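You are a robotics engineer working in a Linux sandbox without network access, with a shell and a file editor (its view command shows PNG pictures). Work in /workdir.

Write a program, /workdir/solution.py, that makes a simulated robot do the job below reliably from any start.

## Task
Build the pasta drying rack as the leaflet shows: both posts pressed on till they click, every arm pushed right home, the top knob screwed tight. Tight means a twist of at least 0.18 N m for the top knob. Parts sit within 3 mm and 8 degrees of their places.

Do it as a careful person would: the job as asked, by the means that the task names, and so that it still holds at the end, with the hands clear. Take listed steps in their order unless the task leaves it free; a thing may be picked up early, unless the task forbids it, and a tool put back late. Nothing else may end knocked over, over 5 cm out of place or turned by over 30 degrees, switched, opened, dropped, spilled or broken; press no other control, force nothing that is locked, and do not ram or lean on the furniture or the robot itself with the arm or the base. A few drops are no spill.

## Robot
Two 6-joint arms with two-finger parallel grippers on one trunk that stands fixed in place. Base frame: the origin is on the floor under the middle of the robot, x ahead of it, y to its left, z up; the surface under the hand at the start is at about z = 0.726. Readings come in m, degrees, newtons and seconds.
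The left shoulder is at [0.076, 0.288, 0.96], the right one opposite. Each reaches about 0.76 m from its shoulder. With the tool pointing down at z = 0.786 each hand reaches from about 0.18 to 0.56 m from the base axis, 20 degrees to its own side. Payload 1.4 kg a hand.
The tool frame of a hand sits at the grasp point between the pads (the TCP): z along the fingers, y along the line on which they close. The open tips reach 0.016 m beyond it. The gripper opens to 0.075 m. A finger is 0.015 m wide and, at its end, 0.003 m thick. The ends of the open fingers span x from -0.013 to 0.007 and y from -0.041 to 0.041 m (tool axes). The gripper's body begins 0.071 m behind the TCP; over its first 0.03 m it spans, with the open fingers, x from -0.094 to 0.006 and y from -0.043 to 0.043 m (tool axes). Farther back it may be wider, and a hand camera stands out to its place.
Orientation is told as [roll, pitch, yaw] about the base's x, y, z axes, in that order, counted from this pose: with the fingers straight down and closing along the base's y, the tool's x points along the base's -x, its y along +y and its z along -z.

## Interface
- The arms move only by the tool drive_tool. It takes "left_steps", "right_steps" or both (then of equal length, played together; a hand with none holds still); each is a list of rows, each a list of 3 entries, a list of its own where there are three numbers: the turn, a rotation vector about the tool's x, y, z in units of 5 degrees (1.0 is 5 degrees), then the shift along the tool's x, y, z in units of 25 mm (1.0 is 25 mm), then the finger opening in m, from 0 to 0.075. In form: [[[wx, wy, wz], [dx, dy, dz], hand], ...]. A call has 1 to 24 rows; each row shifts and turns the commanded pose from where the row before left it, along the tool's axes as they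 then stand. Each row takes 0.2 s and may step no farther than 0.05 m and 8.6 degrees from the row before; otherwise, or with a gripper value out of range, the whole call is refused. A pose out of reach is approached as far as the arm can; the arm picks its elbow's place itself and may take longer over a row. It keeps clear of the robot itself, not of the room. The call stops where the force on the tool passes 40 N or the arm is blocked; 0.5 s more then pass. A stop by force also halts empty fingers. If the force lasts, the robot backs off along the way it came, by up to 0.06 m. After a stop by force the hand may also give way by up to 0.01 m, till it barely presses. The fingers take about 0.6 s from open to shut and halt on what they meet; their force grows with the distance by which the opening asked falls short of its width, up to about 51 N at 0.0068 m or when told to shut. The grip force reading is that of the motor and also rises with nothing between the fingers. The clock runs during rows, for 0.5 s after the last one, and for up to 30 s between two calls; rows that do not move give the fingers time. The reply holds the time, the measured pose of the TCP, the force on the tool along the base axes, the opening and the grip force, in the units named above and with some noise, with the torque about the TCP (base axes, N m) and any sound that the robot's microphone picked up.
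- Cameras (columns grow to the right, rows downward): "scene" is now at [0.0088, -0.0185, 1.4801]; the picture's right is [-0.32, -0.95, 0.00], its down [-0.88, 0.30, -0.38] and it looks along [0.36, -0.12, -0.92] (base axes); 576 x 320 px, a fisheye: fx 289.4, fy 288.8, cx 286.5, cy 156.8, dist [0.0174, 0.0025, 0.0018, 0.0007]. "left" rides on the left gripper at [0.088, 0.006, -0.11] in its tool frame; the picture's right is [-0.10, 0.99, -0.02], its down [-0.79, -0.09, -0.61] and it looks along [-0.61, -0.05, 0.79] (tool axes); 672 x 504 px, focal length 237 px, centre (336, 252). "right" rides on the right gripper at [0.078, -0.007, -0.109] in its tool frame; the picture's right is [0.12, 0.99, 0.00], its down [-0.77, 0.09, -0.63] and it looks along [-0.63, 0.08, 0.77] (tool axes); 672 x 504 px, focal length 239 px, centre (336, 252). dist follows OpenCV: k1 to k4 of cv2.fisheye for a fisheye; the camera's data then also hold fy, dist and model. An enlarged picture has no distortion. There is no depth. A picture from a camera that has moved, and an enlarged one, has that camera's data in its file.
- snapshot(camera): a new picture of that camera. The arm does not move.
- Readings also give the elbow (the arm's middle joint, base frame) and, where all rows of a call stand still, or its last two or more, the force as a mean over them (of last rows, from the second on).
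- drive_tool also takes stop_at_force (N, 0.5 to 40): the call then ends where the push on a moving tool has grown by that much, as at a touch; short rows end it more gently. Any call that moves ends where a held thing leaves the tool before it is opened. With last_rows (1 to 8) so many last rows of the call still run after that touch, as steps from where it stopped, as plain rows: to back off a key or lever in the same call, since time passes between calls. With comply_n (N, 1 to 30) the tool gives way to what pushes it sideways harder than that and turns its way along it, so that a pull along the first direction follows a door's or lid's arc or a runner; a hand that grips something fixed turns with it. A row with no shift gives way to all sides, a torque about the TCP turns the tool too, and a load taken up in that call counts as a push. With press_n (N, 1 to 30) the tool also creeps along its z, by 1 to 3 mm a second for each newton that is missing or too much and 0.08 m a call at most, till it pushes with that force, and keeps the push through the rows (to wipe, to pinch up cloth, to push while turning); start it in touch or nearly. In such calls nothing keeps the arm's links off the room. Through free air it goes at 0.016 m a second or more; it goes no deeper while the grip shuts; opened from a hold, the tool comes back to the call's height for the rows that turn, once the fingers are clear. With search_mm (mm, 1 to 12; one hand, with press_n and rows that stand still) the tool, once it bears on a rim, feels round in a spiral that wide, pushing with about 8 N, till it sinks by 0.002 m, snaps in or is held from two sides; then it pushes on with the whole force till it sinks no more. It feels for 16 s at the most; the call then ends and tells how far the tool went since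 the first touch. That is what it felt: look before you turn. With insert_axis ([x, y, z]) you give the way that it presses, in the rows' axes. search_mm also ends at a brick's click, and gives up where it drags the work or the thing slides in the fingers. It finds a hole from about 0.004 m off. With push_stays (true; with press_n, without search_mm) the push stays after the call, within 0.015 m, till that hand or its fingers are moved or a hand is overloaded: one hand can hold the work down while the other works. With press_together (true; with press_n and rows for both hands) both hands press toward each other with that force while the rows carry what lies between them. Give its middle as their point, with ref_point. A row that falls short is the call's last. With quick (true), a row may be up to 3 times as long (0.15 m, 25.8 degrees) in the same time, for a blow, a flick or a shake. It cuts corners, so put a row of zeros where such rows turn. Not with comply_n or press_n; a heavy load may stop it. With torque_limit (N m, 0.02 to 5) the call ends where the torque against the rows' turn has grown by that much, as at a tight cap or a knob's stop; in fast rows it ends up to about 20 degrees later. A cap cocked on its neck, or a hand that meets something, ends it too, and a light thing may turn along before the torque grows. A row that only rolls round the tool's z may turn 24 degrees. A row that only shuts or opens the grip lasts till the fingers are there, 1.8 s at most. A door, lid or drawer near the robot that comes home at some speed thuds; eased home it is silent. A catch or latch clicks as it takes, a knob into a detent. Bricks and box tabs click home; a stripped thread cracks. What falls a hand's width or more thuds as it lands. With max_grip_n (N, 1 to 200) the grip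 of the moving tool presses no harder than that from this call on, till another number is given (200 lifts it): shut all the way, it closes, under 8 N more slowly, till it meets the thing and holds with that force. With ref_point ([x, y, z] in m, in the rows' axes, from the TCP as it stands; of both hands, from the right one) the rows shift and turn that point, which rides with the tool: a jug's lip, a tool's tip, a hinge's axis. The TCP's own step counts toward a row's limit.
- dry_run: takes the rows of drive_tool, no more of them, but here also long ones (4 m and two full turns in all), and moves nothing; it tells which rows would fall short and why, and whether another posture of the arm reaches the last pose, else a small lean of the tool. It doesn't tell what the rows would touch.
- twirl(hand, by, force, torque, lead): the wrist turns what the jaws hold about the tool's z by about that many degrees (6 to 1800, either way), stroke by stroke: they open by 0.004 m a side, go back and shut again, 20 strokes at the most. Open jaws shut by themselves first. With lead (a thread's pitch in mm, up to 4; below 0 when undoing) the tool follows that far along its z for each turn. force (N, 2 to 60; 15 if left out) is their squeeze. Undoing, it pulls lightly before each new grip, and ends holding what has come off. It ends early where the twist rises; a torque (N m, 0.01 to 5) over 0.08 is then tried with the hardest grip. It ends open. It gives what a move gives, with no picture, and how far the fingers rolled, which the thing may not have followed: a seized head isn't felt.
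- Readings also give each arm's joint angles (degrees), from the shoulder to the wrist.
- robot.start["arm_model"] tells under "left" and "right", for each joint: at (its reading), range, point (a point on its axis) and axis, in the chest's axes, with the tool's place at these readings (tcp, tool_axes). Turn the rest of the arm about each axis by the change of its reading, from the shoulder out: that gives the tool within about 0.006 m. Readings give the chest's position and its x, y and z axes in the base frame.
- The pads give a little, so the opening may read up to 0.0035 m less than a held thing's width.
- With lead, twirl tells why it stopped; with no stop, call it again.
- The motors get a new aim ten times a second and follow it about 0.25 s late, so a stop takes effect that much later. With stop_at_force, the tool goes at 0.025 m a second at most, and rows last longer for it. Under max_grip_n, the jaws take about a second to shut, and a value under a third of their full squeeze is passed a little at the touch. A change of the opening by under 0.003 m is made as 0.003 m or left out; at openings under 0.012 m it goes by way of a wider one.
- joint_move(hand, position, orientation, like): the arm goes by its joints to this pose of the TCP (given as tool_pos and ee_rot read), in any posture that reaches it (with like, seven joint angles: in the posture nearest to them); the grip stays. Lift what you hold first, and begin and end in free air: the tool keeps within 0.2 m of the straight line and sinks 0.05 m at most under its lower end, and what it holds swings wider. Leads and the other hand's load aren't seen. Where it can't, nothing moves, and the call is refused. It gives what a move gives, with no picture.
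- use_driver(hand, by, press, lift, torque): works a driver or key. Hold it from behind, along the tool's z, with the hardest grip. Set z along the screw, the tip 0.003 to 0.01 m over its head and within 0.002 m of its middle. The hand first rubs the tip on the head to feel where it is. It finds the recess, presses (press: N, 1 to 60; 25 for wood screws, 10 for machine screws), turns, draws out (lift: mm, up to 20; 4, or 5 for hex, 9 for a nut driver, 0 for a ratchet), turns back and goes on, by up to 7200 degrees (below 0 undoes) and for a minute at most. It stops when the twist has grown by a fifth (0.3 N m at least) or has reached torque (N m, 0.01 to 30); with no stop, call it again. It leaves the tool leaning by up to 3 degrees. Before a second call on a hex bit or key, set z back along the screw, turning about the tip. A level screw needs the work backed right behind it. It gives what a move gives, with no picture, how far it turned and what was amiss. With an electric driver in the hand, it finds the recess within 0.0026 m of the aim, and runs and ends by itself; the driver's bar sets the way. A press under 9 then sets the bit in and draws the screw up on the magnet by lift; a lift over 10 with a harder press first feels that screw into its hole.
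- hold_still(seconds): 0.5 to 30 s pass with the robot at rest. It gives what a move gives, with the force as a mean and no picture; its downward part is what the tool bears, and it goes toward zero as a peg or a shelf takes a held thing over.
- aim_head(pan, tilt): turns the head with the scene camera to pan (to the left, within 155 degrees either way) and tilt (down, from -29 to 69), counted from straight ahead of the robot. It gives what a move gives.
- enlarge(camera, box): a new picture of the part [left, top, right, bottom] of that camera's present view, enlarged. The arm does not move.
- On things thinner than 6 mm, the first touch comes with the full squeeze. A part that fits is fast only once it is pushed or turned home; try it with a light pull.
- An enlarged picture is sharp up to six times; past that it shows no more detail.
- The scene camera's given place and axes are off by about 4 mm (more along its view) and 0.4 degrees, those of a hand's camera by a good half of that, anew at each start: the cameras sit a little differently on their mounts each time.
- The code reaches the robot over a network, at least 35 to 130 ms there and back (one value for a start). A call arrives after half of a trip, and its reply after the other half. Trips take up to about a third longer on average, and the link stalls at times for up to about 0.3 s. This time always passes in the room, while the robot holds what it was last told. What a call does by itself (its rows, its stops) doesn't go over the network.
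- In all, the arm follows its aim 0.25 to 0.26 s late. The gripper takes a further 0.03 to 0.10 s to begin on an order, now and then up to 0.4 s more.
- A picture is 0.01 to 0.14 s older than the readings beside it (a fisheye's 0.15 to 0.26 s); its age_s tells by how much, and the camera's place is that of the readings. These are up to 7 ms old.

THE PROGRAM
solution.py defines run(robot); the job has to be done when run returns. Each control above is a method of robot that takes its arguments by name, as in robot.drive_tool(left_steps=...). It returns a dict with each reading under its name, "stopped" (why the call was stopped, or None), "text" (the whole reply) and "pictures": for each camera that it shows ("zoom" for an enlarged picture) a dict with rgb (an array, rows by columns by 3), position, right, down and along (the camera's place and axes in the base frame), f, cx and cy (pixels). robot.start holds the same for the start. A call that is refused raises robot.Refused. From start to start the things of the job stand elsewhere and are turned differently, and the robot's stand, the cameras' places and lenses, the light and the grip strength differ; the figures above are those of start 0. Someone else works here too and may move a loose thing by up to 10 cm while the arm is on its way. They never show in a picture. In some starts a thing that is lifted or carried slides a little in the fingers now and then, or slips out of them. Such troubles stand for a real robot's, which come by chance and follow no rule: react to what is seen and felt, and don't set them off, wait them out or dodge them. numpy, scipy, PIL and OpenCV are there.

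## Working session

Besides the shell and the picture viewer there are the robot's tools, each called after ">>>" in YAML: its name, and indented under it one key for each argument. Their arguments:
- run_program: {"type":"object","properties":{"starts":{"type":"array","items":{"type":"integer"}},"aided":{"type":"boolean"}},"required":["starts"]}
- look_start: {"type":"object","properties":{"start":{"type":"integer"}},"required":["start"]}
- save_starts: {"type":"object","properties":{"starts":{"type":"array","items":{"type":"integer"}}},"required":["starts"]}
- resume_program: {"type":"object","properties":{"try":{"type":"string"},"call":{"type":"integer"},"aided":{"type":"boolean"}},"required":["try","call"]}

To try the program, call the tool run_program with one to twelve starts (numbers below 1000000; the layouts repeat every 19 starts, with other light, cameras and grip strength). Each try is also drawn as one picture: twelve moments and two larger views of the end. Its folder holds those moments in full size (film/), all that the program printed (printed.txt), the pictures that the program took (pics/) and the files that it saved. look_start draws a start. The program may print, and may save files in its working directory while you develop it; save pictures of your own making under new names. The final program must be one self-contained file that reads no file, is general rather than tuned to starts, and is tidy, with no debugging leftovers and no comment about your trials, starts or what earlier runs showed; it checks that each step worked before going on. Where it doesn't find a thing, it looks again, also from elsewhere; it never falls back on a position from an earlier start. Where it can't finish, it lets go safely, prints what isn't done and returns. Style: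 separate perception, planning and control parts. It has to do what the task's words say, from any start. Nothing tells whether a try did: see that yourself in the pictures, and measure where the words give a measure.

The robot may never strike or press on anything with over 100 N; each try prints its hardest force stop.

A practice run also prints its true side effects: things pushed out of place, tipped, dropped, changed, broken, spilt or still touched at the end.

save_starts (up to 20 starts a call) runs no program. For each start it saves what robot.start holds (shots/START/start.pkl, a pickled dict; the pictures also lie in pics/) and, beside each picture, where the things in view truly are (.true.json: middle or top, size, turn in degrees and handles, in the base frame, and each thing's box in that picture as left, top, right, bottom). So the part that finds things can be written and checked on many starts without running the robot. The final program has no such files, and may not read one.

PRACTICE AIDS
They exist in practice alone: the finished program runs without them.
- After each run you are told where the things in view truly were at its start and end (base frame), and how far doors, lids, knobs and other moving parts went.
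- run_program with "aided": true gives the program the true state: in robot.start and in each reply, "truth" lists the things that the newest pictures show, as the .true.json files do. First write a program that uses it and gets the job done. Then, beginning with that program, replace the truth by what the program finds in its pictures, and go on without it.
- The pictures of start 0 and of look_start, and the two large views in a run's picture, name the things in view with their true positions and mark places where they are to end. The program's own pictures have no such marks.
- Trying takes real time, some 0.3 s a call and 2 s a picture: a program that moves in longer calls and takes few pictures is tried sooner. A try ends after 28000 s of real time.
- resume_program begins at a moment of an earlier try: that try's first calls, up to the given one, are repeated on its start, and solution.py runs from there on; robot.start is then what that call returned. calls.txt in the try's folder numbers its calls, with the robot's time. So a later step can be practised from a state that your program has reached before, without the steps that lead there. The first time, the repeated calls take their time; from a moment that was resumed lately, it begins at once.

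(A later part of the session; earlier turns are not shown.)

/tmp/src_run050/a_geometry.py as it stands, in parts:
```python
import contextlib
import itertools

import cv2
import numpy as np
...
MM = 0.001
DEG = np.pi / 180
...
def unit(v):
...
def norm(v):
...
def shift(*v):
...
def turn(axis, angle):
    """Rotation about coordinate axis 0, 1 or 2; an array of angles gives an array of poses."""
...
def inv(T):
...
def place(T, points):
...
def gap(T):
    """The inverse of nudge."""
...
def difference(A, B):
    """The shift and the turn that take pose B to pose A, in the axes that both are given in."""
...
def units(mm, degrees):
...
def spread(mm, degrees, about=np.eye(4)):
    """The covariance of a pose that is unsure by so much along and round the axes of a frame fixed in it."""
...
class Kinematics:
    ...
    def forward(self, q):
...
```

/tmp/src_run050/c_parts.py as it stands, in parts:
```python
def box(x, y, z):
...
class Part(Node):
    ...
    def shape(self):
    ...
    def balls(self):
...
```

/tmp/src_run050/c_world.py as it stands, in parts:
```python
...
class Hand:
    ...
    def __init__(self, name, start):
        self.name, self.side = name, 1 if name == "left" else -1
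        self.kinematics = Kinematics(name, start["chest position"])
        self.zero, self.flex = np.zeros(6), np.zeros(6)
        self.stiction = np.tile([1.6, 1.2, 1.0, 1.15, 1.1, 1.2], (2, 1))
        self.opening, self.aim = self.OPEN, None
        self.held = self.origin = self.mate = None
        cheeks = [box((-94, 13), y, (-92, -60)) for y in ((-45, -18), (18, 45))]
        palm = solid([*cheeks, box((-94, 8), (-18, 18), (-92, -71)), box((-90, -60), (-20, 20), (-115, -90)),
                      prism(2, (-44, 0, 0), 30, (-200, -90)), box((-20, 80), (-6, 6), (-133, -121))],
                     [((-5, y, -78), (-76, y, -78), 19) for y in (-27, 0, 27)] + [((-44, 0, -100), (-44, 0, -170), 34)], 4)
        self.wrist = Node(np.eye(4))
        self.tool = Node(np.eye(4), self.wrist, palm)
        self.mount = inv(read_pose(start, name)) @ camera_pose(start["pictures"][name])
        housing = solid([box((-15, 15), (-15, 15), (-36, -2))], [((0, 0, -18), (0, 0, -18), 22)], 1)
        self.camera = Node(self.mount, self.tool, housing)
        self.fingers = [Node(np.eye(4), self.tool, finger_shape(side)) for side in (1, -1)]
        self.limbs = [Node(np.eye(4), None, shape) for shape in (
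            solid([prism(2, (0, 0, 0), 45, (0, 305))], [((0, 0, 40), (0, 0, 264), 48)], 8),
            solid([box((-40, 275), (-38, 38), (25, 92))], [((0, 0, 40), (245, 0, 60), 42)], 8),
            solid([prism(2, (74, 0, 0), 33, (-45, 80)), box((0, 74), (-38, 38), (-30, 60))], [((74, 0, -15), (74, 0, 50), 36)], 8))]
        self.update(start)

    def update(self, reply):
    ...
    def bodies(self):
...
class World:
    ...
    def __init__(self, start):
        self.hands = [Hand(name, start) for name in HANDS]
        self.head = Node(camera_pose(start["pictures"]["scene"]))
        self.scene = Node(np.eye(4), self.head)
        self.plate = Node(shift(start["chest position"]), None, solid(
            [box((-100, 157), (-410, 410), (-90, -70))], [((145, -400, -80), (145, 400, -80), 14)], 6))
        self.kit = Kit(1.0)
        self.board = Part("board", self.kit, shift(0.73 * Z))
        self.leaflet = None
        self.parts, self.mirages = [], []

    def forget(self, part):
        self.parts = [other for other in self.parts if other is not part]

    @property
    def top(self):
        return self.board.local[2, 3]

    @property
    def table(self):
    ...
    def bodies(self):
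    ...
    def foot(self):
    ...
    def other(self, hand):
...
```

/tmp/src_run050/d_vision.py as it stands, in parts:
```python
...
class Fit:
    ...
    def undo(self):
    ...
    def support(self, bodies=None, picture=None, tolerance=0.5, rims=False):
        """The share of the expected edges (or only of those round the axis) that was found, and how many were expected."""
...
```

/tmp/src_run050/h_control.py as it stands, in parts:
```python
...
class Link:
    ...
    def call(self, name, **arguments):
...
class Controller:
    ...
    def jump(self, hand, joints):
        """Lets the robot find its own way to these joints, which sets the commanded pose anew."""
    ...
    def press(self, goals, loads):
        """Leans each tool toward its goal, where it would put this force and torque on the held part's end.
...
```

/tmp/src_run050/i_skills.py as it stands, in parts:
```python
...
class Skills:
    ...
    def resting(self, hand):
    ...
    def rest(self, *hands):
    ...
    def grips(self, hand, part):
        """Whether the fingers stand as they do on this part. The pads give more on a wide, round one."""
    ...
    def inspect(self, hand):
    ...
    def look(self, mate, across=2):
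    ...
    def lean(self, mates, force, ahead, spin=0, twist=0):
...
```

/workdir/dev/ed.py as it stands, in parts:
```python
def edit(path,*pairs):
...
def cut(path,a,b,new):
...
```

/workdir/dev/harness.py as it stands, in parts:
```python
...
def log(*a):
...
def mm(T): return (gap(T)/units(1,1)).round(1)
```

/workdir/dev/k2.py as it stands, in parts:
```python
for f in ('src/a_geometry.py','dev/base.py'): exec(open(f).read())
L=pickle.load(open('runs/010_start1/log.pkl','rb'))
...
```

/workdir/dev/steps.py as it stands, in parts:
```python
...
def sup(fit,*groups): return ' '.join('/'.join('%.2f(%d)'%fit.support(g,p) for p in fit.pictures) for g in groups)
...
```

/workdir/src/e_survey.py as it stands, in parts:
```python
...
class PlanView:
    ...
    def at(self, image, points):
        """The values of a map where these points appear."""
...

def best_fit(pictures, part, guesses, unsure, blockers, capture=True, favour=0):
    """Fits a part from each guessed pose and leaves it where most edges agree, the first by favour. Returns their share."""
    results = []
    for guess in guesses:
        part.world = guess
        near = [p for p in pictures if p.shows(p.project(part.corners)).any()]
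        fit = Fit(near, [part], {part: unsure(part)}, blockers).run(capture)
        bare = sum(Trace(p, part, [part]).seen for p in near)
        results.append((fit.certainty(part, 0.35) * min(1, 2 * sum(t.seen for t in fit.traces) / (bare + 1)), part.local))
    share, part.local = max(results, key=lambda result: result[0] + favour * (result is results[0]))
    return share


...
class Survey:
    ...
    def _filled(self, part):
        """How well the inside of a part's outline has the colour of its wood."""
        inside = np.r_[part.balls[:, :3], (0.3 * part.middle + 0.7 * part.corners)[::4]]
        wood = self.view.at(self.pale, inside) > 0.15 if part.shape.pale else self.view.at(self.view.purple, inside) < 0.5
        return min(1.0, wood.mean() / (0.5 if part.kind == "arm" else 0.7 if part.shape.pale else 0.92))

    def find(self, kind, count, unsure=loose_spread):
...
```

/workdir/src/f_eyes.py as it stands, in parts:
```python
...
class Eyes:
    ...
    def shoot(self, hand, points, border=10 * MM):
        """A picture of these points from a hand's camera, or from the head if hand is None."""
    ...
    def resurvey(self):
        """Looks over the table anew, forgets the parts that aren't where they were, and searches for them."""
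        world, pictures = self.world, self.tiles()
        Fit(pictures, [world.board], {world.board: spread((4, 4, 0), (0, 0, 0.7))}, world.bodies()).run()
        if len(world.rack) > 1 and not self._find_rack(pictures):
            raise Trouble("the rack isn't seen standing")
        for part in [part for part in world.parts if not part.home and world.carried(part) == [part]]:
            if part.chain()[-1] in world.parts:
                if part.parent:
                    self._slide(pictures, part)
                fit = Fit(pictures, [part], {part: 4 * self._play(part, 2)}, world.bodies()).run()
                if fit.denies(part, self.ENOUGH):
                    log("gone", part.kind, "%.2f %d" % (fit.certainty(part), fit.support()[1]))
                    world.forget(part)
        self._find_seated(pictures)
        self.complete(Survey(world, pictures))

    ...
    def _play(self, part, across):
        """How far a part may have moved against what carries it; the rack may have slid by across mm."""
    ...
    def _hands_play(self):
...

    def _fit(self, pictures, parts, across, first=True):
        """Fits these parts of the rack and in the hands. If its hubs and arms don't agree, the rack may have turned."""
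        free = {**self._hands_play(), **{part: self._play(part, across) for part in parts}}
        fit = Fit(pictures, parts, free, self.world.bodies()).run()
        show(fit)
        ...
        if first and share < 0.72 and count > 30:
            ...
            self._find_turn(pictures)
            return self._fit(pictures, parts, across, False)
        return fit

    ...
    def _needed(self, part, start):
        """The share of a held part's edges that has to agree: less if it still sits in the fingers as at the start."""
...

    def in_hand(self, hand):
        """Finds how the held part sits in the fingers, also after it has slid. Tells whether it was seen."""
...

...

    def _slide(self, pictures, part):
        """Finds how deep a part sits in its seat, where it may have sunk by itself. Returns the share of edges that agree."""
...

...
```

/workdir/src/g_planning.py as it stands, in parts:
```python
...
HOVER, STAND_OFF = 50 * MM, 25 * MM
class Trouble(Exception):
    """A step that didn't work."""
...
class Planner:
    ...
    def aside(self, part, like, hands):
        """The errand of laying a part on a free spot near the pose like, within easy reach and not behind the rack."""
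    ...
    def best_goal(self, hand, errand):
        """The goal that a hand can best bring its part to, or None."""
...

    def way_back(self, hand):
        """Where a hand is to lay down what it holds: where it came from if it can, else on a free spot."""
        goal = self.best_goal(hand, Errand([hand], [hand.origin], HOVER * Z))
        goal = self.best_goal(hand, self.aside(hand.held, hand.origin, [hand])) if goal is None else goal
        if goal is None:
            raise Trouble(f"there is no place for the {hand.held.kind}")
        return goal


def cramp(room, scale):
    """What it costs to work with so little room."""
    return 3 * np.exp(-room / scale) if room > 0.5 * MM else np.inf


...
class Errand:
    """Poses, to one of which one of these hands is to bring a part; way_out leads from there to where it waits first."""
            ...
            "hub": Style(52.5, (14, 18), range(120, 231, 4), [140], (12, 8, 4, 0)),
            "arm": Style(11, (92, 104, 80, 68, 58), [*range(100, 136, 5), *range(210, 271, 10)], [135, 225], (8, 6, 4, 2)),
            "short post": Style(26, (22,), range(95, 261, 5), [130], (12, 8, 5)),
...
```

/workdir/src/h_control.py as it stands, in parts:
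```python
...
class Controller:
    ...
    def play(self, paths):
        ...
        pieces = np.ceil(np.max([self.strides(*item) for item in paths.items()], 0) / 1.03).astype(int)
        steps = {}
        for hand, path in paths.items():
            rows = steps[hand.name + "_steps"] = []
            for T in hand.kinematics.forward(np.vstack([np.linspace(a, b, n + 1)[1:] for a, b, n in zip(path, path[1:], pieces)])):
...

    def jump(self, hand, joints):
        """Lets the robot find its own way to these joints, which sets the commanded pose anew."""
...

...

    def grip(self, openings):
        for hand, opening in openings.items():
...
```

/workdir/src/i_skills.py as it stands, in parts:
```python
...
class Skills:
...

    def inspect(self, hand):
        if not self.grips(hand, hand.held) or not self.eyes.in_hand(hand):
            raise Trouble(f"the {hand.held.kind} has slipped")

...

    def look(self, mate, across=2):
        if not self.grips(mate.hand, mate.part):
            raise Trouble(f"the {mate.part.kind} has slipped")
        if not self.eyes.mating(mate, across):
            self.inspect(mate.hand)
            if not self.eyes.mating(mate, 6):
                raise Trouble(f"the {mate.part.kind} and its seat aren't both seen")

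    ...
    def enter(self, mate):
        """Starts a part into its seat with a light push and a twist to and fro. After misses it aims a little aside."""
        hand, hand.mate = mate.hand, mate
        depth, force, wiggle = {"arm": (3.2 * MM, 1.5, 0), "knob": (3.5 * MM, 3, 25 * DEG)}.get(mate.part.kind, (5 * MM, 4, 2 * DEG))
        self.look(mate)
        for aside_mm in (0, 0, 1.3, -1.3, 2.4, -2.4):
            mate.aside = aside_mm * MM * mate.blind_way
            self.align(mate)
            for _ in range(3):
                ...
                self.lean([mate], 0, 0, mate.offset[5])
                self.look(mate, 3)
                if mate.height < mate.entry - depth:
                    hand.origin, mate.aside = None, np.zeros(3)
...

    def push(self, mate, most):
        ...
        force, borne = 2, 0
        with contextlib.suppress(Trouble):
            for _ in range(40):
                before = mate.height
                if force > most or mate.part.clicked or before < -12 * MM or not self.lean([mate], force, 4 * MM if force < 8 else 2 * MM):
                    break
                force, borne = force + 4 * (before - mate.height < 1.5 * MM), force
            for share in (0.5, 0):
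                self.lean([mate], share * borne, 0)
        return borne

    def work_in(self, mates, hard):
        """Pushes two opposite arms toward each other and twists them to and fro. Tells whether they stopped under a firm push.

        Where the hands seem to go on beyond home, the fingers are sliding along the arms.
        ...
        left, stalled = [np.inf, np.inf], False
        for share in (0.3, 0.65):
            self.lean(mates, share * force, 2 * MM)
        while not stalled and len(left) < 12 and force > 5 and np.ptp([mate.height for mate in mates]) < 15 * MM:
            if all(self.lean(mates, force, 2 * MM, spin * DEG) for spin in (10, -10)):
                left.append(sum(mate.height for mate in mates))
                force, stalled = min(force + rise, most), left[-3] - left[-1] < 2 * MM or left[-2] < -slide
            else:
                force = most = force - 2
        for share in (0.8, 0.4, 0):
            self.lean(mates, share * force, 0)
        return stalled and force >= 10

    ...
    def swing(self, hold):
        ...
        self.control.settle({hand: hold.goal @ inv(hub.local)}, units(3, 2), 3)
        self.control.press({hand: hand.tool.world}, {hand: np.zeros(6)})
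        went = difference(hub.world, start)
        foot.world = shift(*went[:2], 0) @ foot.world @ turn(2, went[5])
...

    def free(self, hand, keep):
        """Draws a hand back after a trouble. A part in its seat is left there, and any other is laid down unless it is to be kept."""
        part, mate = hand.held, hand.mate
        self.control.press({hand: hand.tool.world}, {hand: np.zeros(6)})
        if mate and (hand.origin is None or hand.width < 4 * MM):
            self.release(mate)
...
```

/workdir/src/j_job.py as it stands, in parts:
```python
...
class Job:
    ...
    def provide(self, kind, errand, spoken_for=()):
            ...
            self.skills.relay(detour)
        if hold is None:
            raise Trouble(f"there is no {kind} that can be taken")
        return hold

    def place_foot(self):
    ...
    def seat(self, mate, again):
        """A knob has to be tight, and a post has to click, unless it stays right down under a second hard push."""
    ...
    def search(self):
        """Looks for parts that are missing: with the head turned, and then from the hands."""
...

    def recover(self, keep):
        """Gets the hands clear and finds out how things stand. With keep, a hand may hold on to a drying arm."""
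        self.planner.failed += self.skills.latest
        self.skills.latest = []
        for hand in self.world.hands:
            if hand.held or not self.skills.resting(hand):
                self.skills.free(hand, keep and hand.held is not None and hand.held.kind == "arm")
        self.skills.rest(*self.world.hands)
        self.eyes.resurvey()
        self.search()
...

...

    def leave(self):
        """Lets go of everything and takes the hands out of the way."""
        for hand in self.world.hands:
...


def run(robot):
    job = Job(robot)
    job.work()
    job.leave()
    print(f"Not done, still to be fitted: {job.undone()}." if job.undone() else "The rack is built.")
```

```bash
cd /workdir && cat dev/ed.py && cat > /tmp/e1.py <<'EOF'
exec(open('/workdir/dev/ed.py').read())
# world
edit('src/c_world.py','box((-94, 8), (-18, 18), (-92, -71))','box((-94, 11), (-18, 18), (-92, -71))',
'''[((145, -400, -80), (145, 400, -80), 14)], 6))''','''[((145, -400, -80), (145, 400, -80), 14)], 15))''',
'''        self.parts = [other for other in self.parts if other is not part]
''','''        self.parts = [other for other in self.parts if other is not part]

    def doubt(self, part):
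        """Forgets a loose part, and from now on trusts less what looks like it in that place."""
        self.forget(part)
        self.mirages.append(part)
''')
# survey
edit('src/e_survey.py','''def best_fit(pictures, part, guesses, unsure, blockers, capture=True, favour=0):
    """Fits a part from each guessed pose and leaves it where most edges agree, the first by favour. Returns their share."""
''','''def best_fit(pictures, part, guesses, unsure, blockers, capture=True, favour=0, also=()):
    """Fits a part from each guessed pose and leaves it where most edges agree, the first by favour. Returns their share.

    also names other nodes that may give during each fit, with their covariances.
    """
''','''{part: unsure(part)}, blockers)''','''{**dict(also), part: unsure(part)}, blockers)''',
'''(bare + 1)), part.local))
''','''(bare + 1)), part.local))
        fit.undo()
''',
'''        """How well the inside of a part's outline has the colour of its wood."""
        inside = np.r_[part.balls[:, :3], (0.3 * part.middle + 0.7 * part.corners)[::4]]
        wood = self.view.at(self.pale, inside) > 0.15 if part.shape.pale else self.view.at(self.view.purple, inside) < 0.5
        return min(1.0, wood.mean() / (0.5 if part.kind == "arm" else 0.7 if part.shape.pale else 0.92))
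''','''        """How well the inside of a part's outline has the colour of its wood. An arm has to stand out from both its sides."""
        view = self.view
        if part.kind == "arm":
            flank = 10 * MM * unit(np.cross(part.world[:3, 2], part.middle - view.eye))
            middle, left, right = (view.at(self.pale, part.balls[:, :3] + k * flank) for k in (0, -1, 1))
            return min(1.0, np.mean(middle - np.maximum(left, right) > 0.1) / 0.45)
        inside = np.r_[part.balls[:, :3], (0.3 * part.middle + 0.7 * part.corners)[::4]]
        wood = view.at(self.pale, inside) > 0.15 if part.shape.pale else view.at(view.purple, inside) < 0.5
        return min(1.0, wood.mean() / (0.7 if part.shape.pale else 0.92))
''')
# eyes
edit('src/f_eyes.py','''        world.forget(part)
        world.mirages.append(part)
''','''        world.doubt(part)
''',
'''    def _fit(self, pictures, parts, across, first=True):
        """Fits these parts of the rack and in the hands. If its hubs and arms don't agree, the rack may have turned."""
        free = {**self._hands_play(), **{part: self._play(part, across) for part in parts}}
''','''    def _fit(self, pictures, parts, across, steady=(), first=True):
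        """Fits these parts of the rack and in the hands; steady names the nodes that have hardly moved since the last look.

        If its hubs and arms don't agree, the rack may have turned.
        """
        free = {**self._hands_play(), **{part: self._play(part, across) for part in parts}}
        free.update({node: free[node] / 7 for node in steady})
''','self._fit(pictures, parts, across, False)','self._fit(pictures, parts, across, steady, False)')
cut('src/f_eyes.py','    def in_hand(self, hand):','    def _slide(self','''    def in_hand(self, hand, anew=False):
        """Finds how the held part sits in the fingers, also after it has slid. Tells whether it was seen.

        The hand's camera hardly sees a tilt between the fingers, so the head helps to choose among the guesses.
        """
        part, blockers = hand.held, self.world.bodies()
        pictures, start = [self.shoot(hand, part.corners, 15 * MM)], part.local
        unsure = lambda _: spread((2, 0.7, 2), (1.5, 3, 1.5), inv(part.local))
        share = best_fit(pictures, part, [part.world], unsure, blockers)
        if share < 0.85 or anew:
            slips = itertools.product((0, -10, 10, -20, 20), ((0, 0), (0, 5), (0, -5), (-8, 0), (8, 0), (-16, 0), (16, 0)))
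            guesses = [hand.tool.world @ shift(drop * MM * Z) @ turn(1, tilt * DEG) @ start @ shift(slide * MM * Z)
                       for tilt, (slide, drop) in slips]
            both = pictures + [self.shoot(None, part.corners, 30 * MM)]
            best_fit(both, part, guesses, unsure, blockers, favour=0.07, also=self._hands_play())
            share = best_fit(pictures, part, [part.world], lambda _: self._play(part, 0), blockers, False)
        log("in hand", part.kind, "%.2f" % share, mm(inv(start) @ part.local))
        if share < self._needed(part, start):
            part.local = start
            return False
        return True

    def mating(self, mate, across=2, steady=False):
        """Measures a held part against its seat. Tells whether both were seen, and neither picture speaks against that."""
        world, part, start = self.world, mate.part, mate.part.local
        axis = place(mate.home, np.outer((mate.entry - 0.05, mate.entry + 0.04), Z))
        pictures = [self.shoot(mate.hand, axis, 28 * MM), self.shoot(None, np.r_[axis, part.corners], 25 * MM)]
        fit = self._fit(pictures, world.rack + [part], across, [mate.hand.tool, part] * steady)
        log("look", sup(fit, world.rack, [part]), (mate.offset / units(1, 1)).round(1), "doubt %.2f" % (fit.doubt(part, mate.under, part.world[:3, 3]) / MM), (world.foot.middle / MM).round(1))
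        views = [fit.support(bodies, picture) for bodies in (world.rack, [part]) for picture in pictures]
        if (fit.support([part])[0] < self._needed(part, start) or fit.support(world.rack)[0] < self.ENOUGH
                or any(share < 0.5 and count > 25 for share, count in views)):
            fit.undo()
            return False
        return True

''')
# planning
edit('src/g_planning.py','[*range(100, 136, 5), *range(210, 271, 10)], [135, 225]','[*range(100, 136, 5), *range(220, 251, 5)], [135, 235]')
cut('src/g_planning.py','    def way_back(self, hand):','def cramp(','''    def way_back(self, hand):
        """Where a hand is to lay down what it holds: where it came from, else on a free spot, else just above either."""
        for lift_mm in (0, 4, 8, 14, 24):
            for errand in (Errand([hand], [hand.origin], HOVER * Z), self.aside(hand.held, hand.origin, [hand])):
                errand.goals = [shift(lift_mm * MM * Z) @ T for T in errand.goals]
                goal = self.best_goal(hand, errand)
                if goal is not None:
                    return goal
        raise Trouble(f"there is no place for the {hand.held.kind}")


''')
# control
edit('src/a_geometry.py','import itertools\n','import itertools\nimport re\n')
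cut('src/h_control.py','        steps = {}\n        for hand, path in paths.items():\n            rows = steps','    def jump(self','''        poses = {hand: hand.kinematics.forward(np.vstack([np.linspace(a, b, n + 1)[1:] for a, b, n in zip(path, path[1:], pieces)]))
                 for hand, path in paths.items()}
        for first in range(0, pieces.sum(), 24):
            self._drive({hand: [hand.aim, *poses[hand][first:first + 24]] for hand in poses})

    def _drive(self, poses):
        """One call that steps each hand through its poses. After a row out of reach, the command stays at the row before."""
        steps = {}
        for hand, chain in poses.items():
            gaps = [gap(inv(A) @ B).round(9) / units(25, 5) for A, B in zip(chain, chain[1:])]
            steps[hand.name + "_steps"] = [[step[3:].tolist(), step[:3].tolist(), float(hand.opening)] for step in gaps]
        reply = self.link.call("drive_tool", **steps)
        balked = {hand: int(re.search(r"\\d+", text)[0]) for hand in poses for key, text in reply.items()
                  if key.startswith(hand.name + " hand out of reach")}
        for hand, chain in poses.items():
            hand.aim, hand.flex = (hand.reading, np.zeros(6)) if reply["stopped"] else (chain[balked.get(hand, 0) - 1], hand.flex)
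        if reply["stopped"] or any(norm(difference(poses[hand][-1], hand.reading) / units(12, 6)) > 1 for hand in balked):
            raise Trouble(reply["stopped"] or "a pose was out of reach")
        for hand in balked:
            self.jump(hand, hand.joints)

''')
# skills
edit('src/i_skills.py','''    def inspect(self, hand):
        if not self.grips(hand, hand.held) or not self.eyes.in_hand(hand):''','''    def inspect(self, hand, anew=False):
        if not self.grips(hand, hand.held) or not self.eyes.in_hand(hand, anew):''',
'''    def look(self, mate, across=2):''','''    def look(self, mate, across=2, steady=False):''',
'''        if not self.eyes.mating(mate, across):
            self.inspect(mate.hand)
''','''        if not self.eyes.mating(mate, across, steady):
            mate.hand.tool.local = np.eye(4)
            self.inspect(mate.hand, True)
''',
'''After misses it aims a little aside."""''','''After a miss it twists farther, then aims aside."""''',
'''        depth, force, wiggle = {"arm": (3.2 * MM, 1.5, 0), "knob": (3.5 * MM, 3, 25 * DEG)}.get(mate.part.kind, (5 * MM, 4, 2 * DEG))
        self.look(mate)
        for aside_mm in (0, 0, 1.3, -1.3, 2.4, -2.4):
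            mate.aside = aside_mm * MM * mate.blind_way
''','''        depth, force, *wiggles = {"arm": (2.8 * MM, 1.5, 0, 0), "knob": (3.5 * MM, 3, 25, 25)}.get(mate.part.kind, (5 * MM, 4, 2, 26))
        self.look(mate)
        for misses, aside_mm in enumerate((0, 0, 1.3, -1.3, 2.4, -2.4)):
            mate.aside, wiggle = aside_mm * MM * mate.blind_way, wiggles[misses % 2] * DEG
''',
'''                self.look(mate, 3)
''','''                self.look(mate, 3, True)
''',
'''        for share in (0.3, 0.65):
            self.lean(mates, share * force, 2 * MM)
        while not stalled and len(left) < 12 and force > 5 and np.ptp([mate.height for mate in mates]) < 15 * MM:
            if all(self.lean(mates, force, 2 * MM, spin * DEG) for spin in (10, -10)):
                left.append(sum(mate.height for mate in mates))
                force, stalled = min(force + rise, most), left[-3] - left[-1] < 2 * MM or left[-2] < -slide
            else:
                force = most = force - 2
        for share in (0.8, 0.4, 0):
            self.lean(mates, share * force, 0)
''','''        with contextlib.suppress(Trouble):
            for share in (0.3, 0.65):
                self.lean(mates, share * force, 2 * MM)
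            while not stalled and len(left) < 12 and force > 5 and np.ptp([mate.height for mate in mates]) < 15 * MM:
                if all(self.lean(mates, force, 2 * MM, spin * DEG) for spin in (10, -10)):
                    left.append(sum(mate.height for mate in mates))
                    force, stalled = min(force + rise, most), left[-3] - left[-1] < 2 * MM or left[-2] < -slide
                else:
                    force = most = force - 2
            for share in (0.8, 0.4):
                self.lean(mates, share * force, 0)
        self.lean(mates, 0, 0)
''',
'''        part, mate = hand.held, hand.mate
        self.control.press({hand: hand.tool.world}, {hand: np.zeros(6)})
''','''        part, mate = hand.held, hand.mate
''',
'''        self.control.press({hand: hand.tool.world}, {hand: np.zeros(6)})
        went''','''        self.control.relax(hand)
        went''')
edit('src/h_control.py','''    def grip(self''','''    def relax(self, *hands):
        """Ends any push of these hands, all at once."""
        self.press({hand: hand.tool.world for hand in hands}, dict.fromkeys(hands, np.zeros(6)))

    def grip(self''')
# job
edit('src/j_job.py','''        if hold is None:
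            raise Trouble(f"there is no {kind} that''','''        if hold is None:
            for part in parts:
                world.doubt(part)
            raise Trouble(f"there is no {kind} that''',
'''    def recover(self, keep):
        """Gets the hands clear and finds out how things stand. With keep, a hand may hold on to a drying arm."""
''','''    def withdraw(self, keep=False):
        """Lets go and takes the hands out of the way; one that is stuck tries again after the other. Tells whether that worked.

        With keep, a hand may hold on to a drying arm.
        """
        busy = [hand for hand in self.world.hands if hand.held or not self.skills.resting(hand)]
        for hand in busy * 3:
            with contextlib.suppress(Trouble, ValueError):
                if hand in busy:
                    self.control.relax(*busy)
                    self.skills.free(hand, keep and hand.held is not None and hand.held.kind == "arm")
                    self.skills.rest(hand)
                    busy.remove(hand)
        return not busy

    def recover(self, keep):
        """Gets the hands clear and finds out how things stand."""
''','''        for hand in self.world.hands:
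            if hand.held or not self.skills.resting(hand):
                self.skills.free(hand, keep and hand.held is not None and hand.held.kind == "arm")
        self.skills.rest(*self.world.hands)
''','''        if not self.withdraw(keep):
            raise Trouble("a hand can't be got clear")
''','    job.leave()\n','    job.withdraw()\n')
cut('src/j_job.py','\n    def leave(self):','\n\ndef run(robot)','')
EOF
python /tmp/e1.py; cat dev/t.py dev/u.py dev/mk; tail -32 src/j_job.py
```

```text
def edit(path,*pairs):
    s=open(path).read()
    for a,b in zip(pairs[::2],pairs[1::2]):
        assert s.count(a)>=1,('missing',a)
        s=s.replace(a,b)
    open(path,'w').write(s)
def cut(path,a,b,new):
    s=open(path).read();i=s.index(a);j=s.index(b,i+1) if b else len(s)
    open(path,'w').write(s[:i]+new+s[j:])
def run(robot):
    job=DEV['job']=Job(Proxy(robot));_p=Job.prepare
    Job.prepare=lambda s:(_p(s),save(s,'cal'))
    job.work();job.leave();save(job,'end');say('undone:',job.undone())
def run(robot):
    Proxy(robot);job=load('048_start113/pair15')
    job.work();job.leave();say('undone:',job.undone())
#!/bin/sh
cd /workdir; cat src/[a-z]_*.py dev/base.py dev/harness.py dev/steps.py ${1:-dev/t.py} > solution.py; python -m py_compile solution.py
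        if not self.withdraw(keep):
            raise Trouble("a hand can't be got clear")
        self.eyes.resurvey()
        self.search()
        log("recovered", self.eyes.missing())

    def undone(self):
        counts = {kind: count - sum(p.kind == kind and p.home for p in self.world.parts) for kind, count in Kit.COUNT.items()}
        return ", ".join(f"{count} x {kind}" for kind, count in counts.items() if count and kind != "foot")

    def work(self):
        """Builds the rack, taking stock after each trouble. Gives up when troubles go on without any headway."""
        setbacks, before = 0, None
        while setbacks < 7:
            try:
                if self.site is None:
                    self.prepare()
                elif setbacks:
                    self.recover(setbacks == 1)
                self.build()
                return
            except (Trouble, ValueError) as trouble:
                say("Trouble:", trouble if isinstance(trouble, Trouble) else __import__("traceback").format_exc())
                save(self, "trouble%d" % DEV["n"])
                setbacks, before = 1 + setbacks * (self.undone() == before), self.undone()


def run(robot):
    job = Job(robot)
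    job.work()
    job.withdraw()
    print(f"Not done, still to be fitted: {job.undone()}." if job.undone() else "The rack is built.")
```

```bash
cd /workdir && wc -l src/*.py && grep -n "leave" dev/*.py src/*.py | head -20; cat dev/mk; cat dev/t.py; df -h . | tail -1
```

```text
   213 src/a_geometry.py
   104 src/b_shapes.py
   170 src/c_parts.py
   194 src/c_world.py
   244 src/d_vision.py
   234 src/e_survey.py
   303 src/f_eyes.py
   396 src/g_planning.py
   203 src/h_control.py
   321 src/i_skills.py
   247 src/j_job.py
  2629 total
dev/t.py:4:    job.work();job.leave();save(job,'end');say('undone:',job.undone())
dev/u.py:3:    job.work();job.leave();say('undone:',job.undone())
src/e_survey.py:86:    """Fits a part from each guessed pose and leaves it where most edges agree, the first by favour. Returns their share.
#!/bin/sh
cd /workdir; cat src/[a-z]_*.py dev/base.py dev/harness.py dev/steps.py ${1:-dev/t.py} > solution.py; python -m py_compile solution.py
def run(robot):
    job=DEV['job']=Job(Proxy(robot));_p=Job.prepare
    Job.prepare=lambda s:(_p(s),save(s,'cal'))
    job.work();job.leave();save(job,'end');say('undone:',job.undone())
/dev/vda        252G   18G   64G  22% /
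```

```bash
cd /workdir && cat src/j_job.py
```

```text
# ======================================================================================
# The job
# ======================================================================================


class Job:
    """The leaflet's steps. Each does only what is still undone, so after any trouble the build is simply begun again."""

    def __init__(self, robot):
        self.world = World(robot.start)
        self.link = Link(robot, self.world)
        self.planner = Planner(self.world)
        self.eyes = Eyes(self.link, self.world)
        self.control = Controller(self.link, self.world, self.planner)
        self.skills = Skills(self.world, self.eyes, self.planner, self.control)
        self.site = None

    def prepare(self):
        """Finds the work, and the errors of the arms and the cameras."""
        world = self.world
        for hand in world.hands:
            self.control.jump(hand, hand.solve(self.planner.rest_pose(hand)))
        for pan in (0, 15, -15):
            self.eyes.aim(pan)
            tiles = self.eyes.first_survey()
            if tiles:
                break
        else:
            raise Trouble("the board and the foot aren't seen")
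        sights = {hand: [] for hand in world.hands}
        for hand in world.hands:
            for joints in self.planner.lookouts(hand, 6):
                self.control.travel(hand, joints)
                view = self.eyes.sight(hand, 30)
                sights[hand] += [view] * (view is not None)
                hand.rezero()
            self.skills.rest(hand)
        result = self.eyes.calibrate(tiles, sights)
        log("calibrated", [len(v) for v in sights.values()], "%.1f" % result.cost, "scale %.4f" % (world.kit.mm / MM), *[(h.zero / DEG).round(1) for h in world.hands], self.eyes.missing())
        self.search()
        self.site = self.planner.site()

    def provide(self, kind, errand, spoken_for=()):
        """A hold by which a loose part of this kind can be brought to a goal. If need be, one is first laid elsewhere."""
        world, sides = self.world, [hand.side for hand in errand.hands]
        for detours in range(5):
            parts = [part for part in world.loose(kind) if part not in spoken_for]
            parts.sort(key=lambda part: norm(part.middle - self.site[:3, 3]))
            parts = [part for part in parts if np.sign(place(inv(self.site), part.middle)[1]) in sides] or parts
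            hold = self.planner.direct(parts, errand)
            cost = hold.cost if hold else np.inf
            detour = self.planner.detour(parts, errand, cost + 2) if cost > Planner.AWKWARD and detours < 4 else None
            if detour is None:
                break
            self.skills.relay(detour)
        if hold is None:
            for part in parts:
                world.doubt(part)
            raise Trouble(f"there is no {kind} that can be taken")
        return hold

    def place_foot(self):
        world = self.world
        if world.foot is None:
            raise Trouble("the foot isn't seen")
        if len(world.rack) == 1 and norm(world.foot.world[:2, 3] - self.site[:2, 3]) > 20 * MM:
            errand = Errand(world.hands, [self.site @ turn(2, yaw * DEG) for yaw in range(30, 360, 60)], HOVER * Z)
            self.skills.relay(self.provide("foot", errand))

    def clear_site(self):
        """Lays aside the parts that would be out of reach under the rack's arms."""
        world = self.world
        for part in world.loose("knob") + world.loose("short post") + world.loose("hub"):
            if norm((part.middle - world.foot.middle)[:2]) < 0.175:
                hold = self.planner.choose(part, self.planner.aside(part, part.world, world.hands), MOVING[part.kind])
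                if hold:
                    self.skills.relay(hold)

    def stack(self, kind, under):
        """Sets a post, a hub or the knob on the part under it, and brings it home."""
        world, skills = self.world, self.skills
        if not world.on(under, kind):
            errand = Errand.onto(under, kind, world.kit.seats(kind, under.kind), world.hands)
            hold = self.provide(kind, errand)
            skills.pick(hold)
            mate = skills.present(hold.hand, under, errand)
            skills.enter(mate)
            self.seat(mate, False)
        part, = world.on(under, kind)
        if not part.home:
            self.seat(*skills.regrasp({part: world.hands}), True)
        if not part.home:
            raise Trouble(f"the {kind} doesn't go home")
        return part

    def seat(self, mate, again):
        """A knob has to be tight, and a post has to click, unless it stays right down under a second hard push."""
        part, skills = mate.part, self.skills
        if part.kind == "knob":
            sure, force = skills.screw(mate), 0
        else:
            force = skills.push(mate, 8 if part.kind == "hub" else 34)
            sure = part.clicked or part.kind == "hub"
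        skills.gauge(mate)
        part.home = part.offset[2] < skills.HOME if sure else again and force >= 30 and part.offset[2] < skills.HOME / 2
        save(self, part.kind[:4] + str(len(self.world.rack)))

    def face(self, hub, hole):
        """Turns the rack on its site until this hole faces the left hand."""
        for _ in range(5):
            angle = wrap(heading(self.site[:3, 1]) - heading(hub.world[:3, 0]) - hole * np.pi / 3)
            slide = (self.site - hub.world)[:3, 3] * (1, 1, 0)
            log("face", angle / DEG, slide / MM)
            if abs(angle) < 6 * DEG and norm(slide) < 25 * MM:
                return
            slide *= min(1, 30 * MM / norm(slide))
            goals = [shift(slide) @ hub.world @ turn(2, np.clip(angle, -most * DEG, most * DEG)) for most in (70, 35)]
            hold = self.planner.choose(hub, Errand(self.world.hands, goals, costs=(0, 5)), PRESSING["hub"])
            if hold is None:
                return
            self.skills.swing(hold)
            self.skills.rest(hold.hand)

    def fetch_arms(self, hub, errands):
        """Has each of these hands bring an arm before its hole. They pick them up at once where there is room."""
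        holds = {}
        for hand, errand in errands.items():
            if not hand.held:
                holds[hand] = self.provide("arm", errand, [hold.part for hold in holds.values()])
        if len(holds) == 2 and sum(hand.side * hold.part.middle[1] for hand, hold in holds.items()) > 0.22:
            self.skills.pick(*holds.values())
        for hand in holds:
            if not hand.held:
                self.skills.rest(self.world.other(hand))
                self.skills.pick(holds[hand])
        return [self.skills.present(hand, hub, errand) for hand, errand in errands.items()]

    def pair(self, hub, first):
        """Pushes arms into two opposite holes at once, so that each hand bears the push of the other."""
        world, skills = self.world, self.skills
        self.face(hub, first)
        errands, started = {}, {}
        for hand, hole in zip(world.hands, (first, (first + 3) % 6)):
            if world.arm_in(hub, hole):
                started[world.arm_in(hub, hole)] = [hand]
            else:
                seats = [world.kit.seats("arm", "hub")[hole] @ turn(2, spin * DEG) for spin in (0, -10, 10)]
                errands[hand] = Errand.onto(hub, "arm", seats, [hand])
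        mates = self.fetch_arms(hub, errands)
        for mate in mates:
            skills.enter(mate)
        mates += skills.regrasp(started)
        stalled = skills.work_in(mates, hard=not errands)
        skills.gauge(*mates)
        for mate in mates:
            mate.part.home = stalled and mate.part.offset[2] < skills.HOME
        log("pair", stalled, *[(mate.part.offset / units(1, 1)).round(1) for mate in mates])
        save(self, "pair%d" % len(world.rack))

    def fill(self, hub):
        """Gives a hub its six arms."""
        world = self.world
        for _ in range(7):
            arms = [world.arm_in(hub, hole) for hole in range(6)]
            holes = [hole for hole in range(6) if not all(arm and arm.home for arm in arms[hole % 3::3])]
            if not holes:
                return
            if len(world.rack) == 3:
                self.clear_site()
            self.pair(hub, min(holes, key=lambda k: angle_between((hub.world @ world.kit.mouth(k))[:3, 2], self.site[:3, 1])))
        raise Trouble("an arm doesn't go home")

    def build(self):
        self.place_foot()
        post = self.stack("long post", self.world.foot)
        self.fill(self.stack("hub", post))
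        stub = self.stack("short post", post)
        self.fill(self.stack("hub", stub))
        self.stack("knob", stub)

    def search(self):
        """Looks for parts that are missing: with the head turned, and then from the hands."""
        world, eyes = self.world, self.eyes
        if eyes.missing():
            for pan in (30, -30):
                eyes.aim(pan)
                eyes.complete(Survey(world, eyes.tiles()))
            eyes.aim(0)
        for hand in world.hands:
            for joints in self.planner.lookouts(hand, 4) if eyes.missing() and not hand.held else ():
                self.control.travel(hand, joints)
                view = eyes.sight(hand)
                if view:
                    eyes.complete(Survey(world, view[:1]))
            self.skills.rest(hand)

    def withdraw(self, keep=False):
        """Lets go and takes the hands out of the way; one that is stuck tries again after the other. Tells whether that worked.

        With keep, a hand may hold on to a drying arm.
        """
        busy = [hand for hand in self.world.hands if hand.held or not self.skills.resting(hand)]
        for hand in busy * 3:
            with contextlib.suppress(Trouble, ValueError):
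                if hand in busy:
                    self.control.relax(*busy)
                    self.skills.free(hand, keep and hand.held is not None and hand.held.kind == "arm")
                    self.skills.rest(hand)
                    busy.remove(hand)
        return not busy

    def recover(self, keep):
        """Gets the hands clear and finds out how things stand."""
        self.planner.failed += self.skills.latest
        self.skills.latest = []
        if not self.withdraw(keep):
            raise Trouble("a hand can't be got clear")
        self.eyes.resurvey()
        self.search()
        log("recovered", self.eyes.missing())

    def undone(self):
        counts = {kind: count - sum(p.kind == kind and p.home for p in self.world.parts) for kind, count in Kit.COUNT.items()}
        return ", ".join(f"{count} x {kind}" for kind, count in counts.items() if count and kind != "foot")

    def work(self):
        """Builds the rack, taking stock after each trouble. Gives up when troubles go on without any headway."""
        setbacks, before = 0, None
        while setbacks < 7:
            try:
                if self.site is None:
                    self.prepare()
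                elif setbacks:
                    self.recover(setbacks == 1)
                self.build()
                return
            except (Trouble, ValueError) as trouble:
                say("Trouble:", trouble if isinstance(trouble, Trouble) else __import__("traceback").format_exc())
                save(self, "trouble%d" % DEV["n"])
                setbacks, before = 1 + setbacks * (self.undone() == before), self.undone()


def run(robot):
    job = Job(robot)
    job.work()
    job.withdraw()
    print(f"Not done, still to be fitted: {job.undone()}." if job.undone() else "The rack is built.")
```

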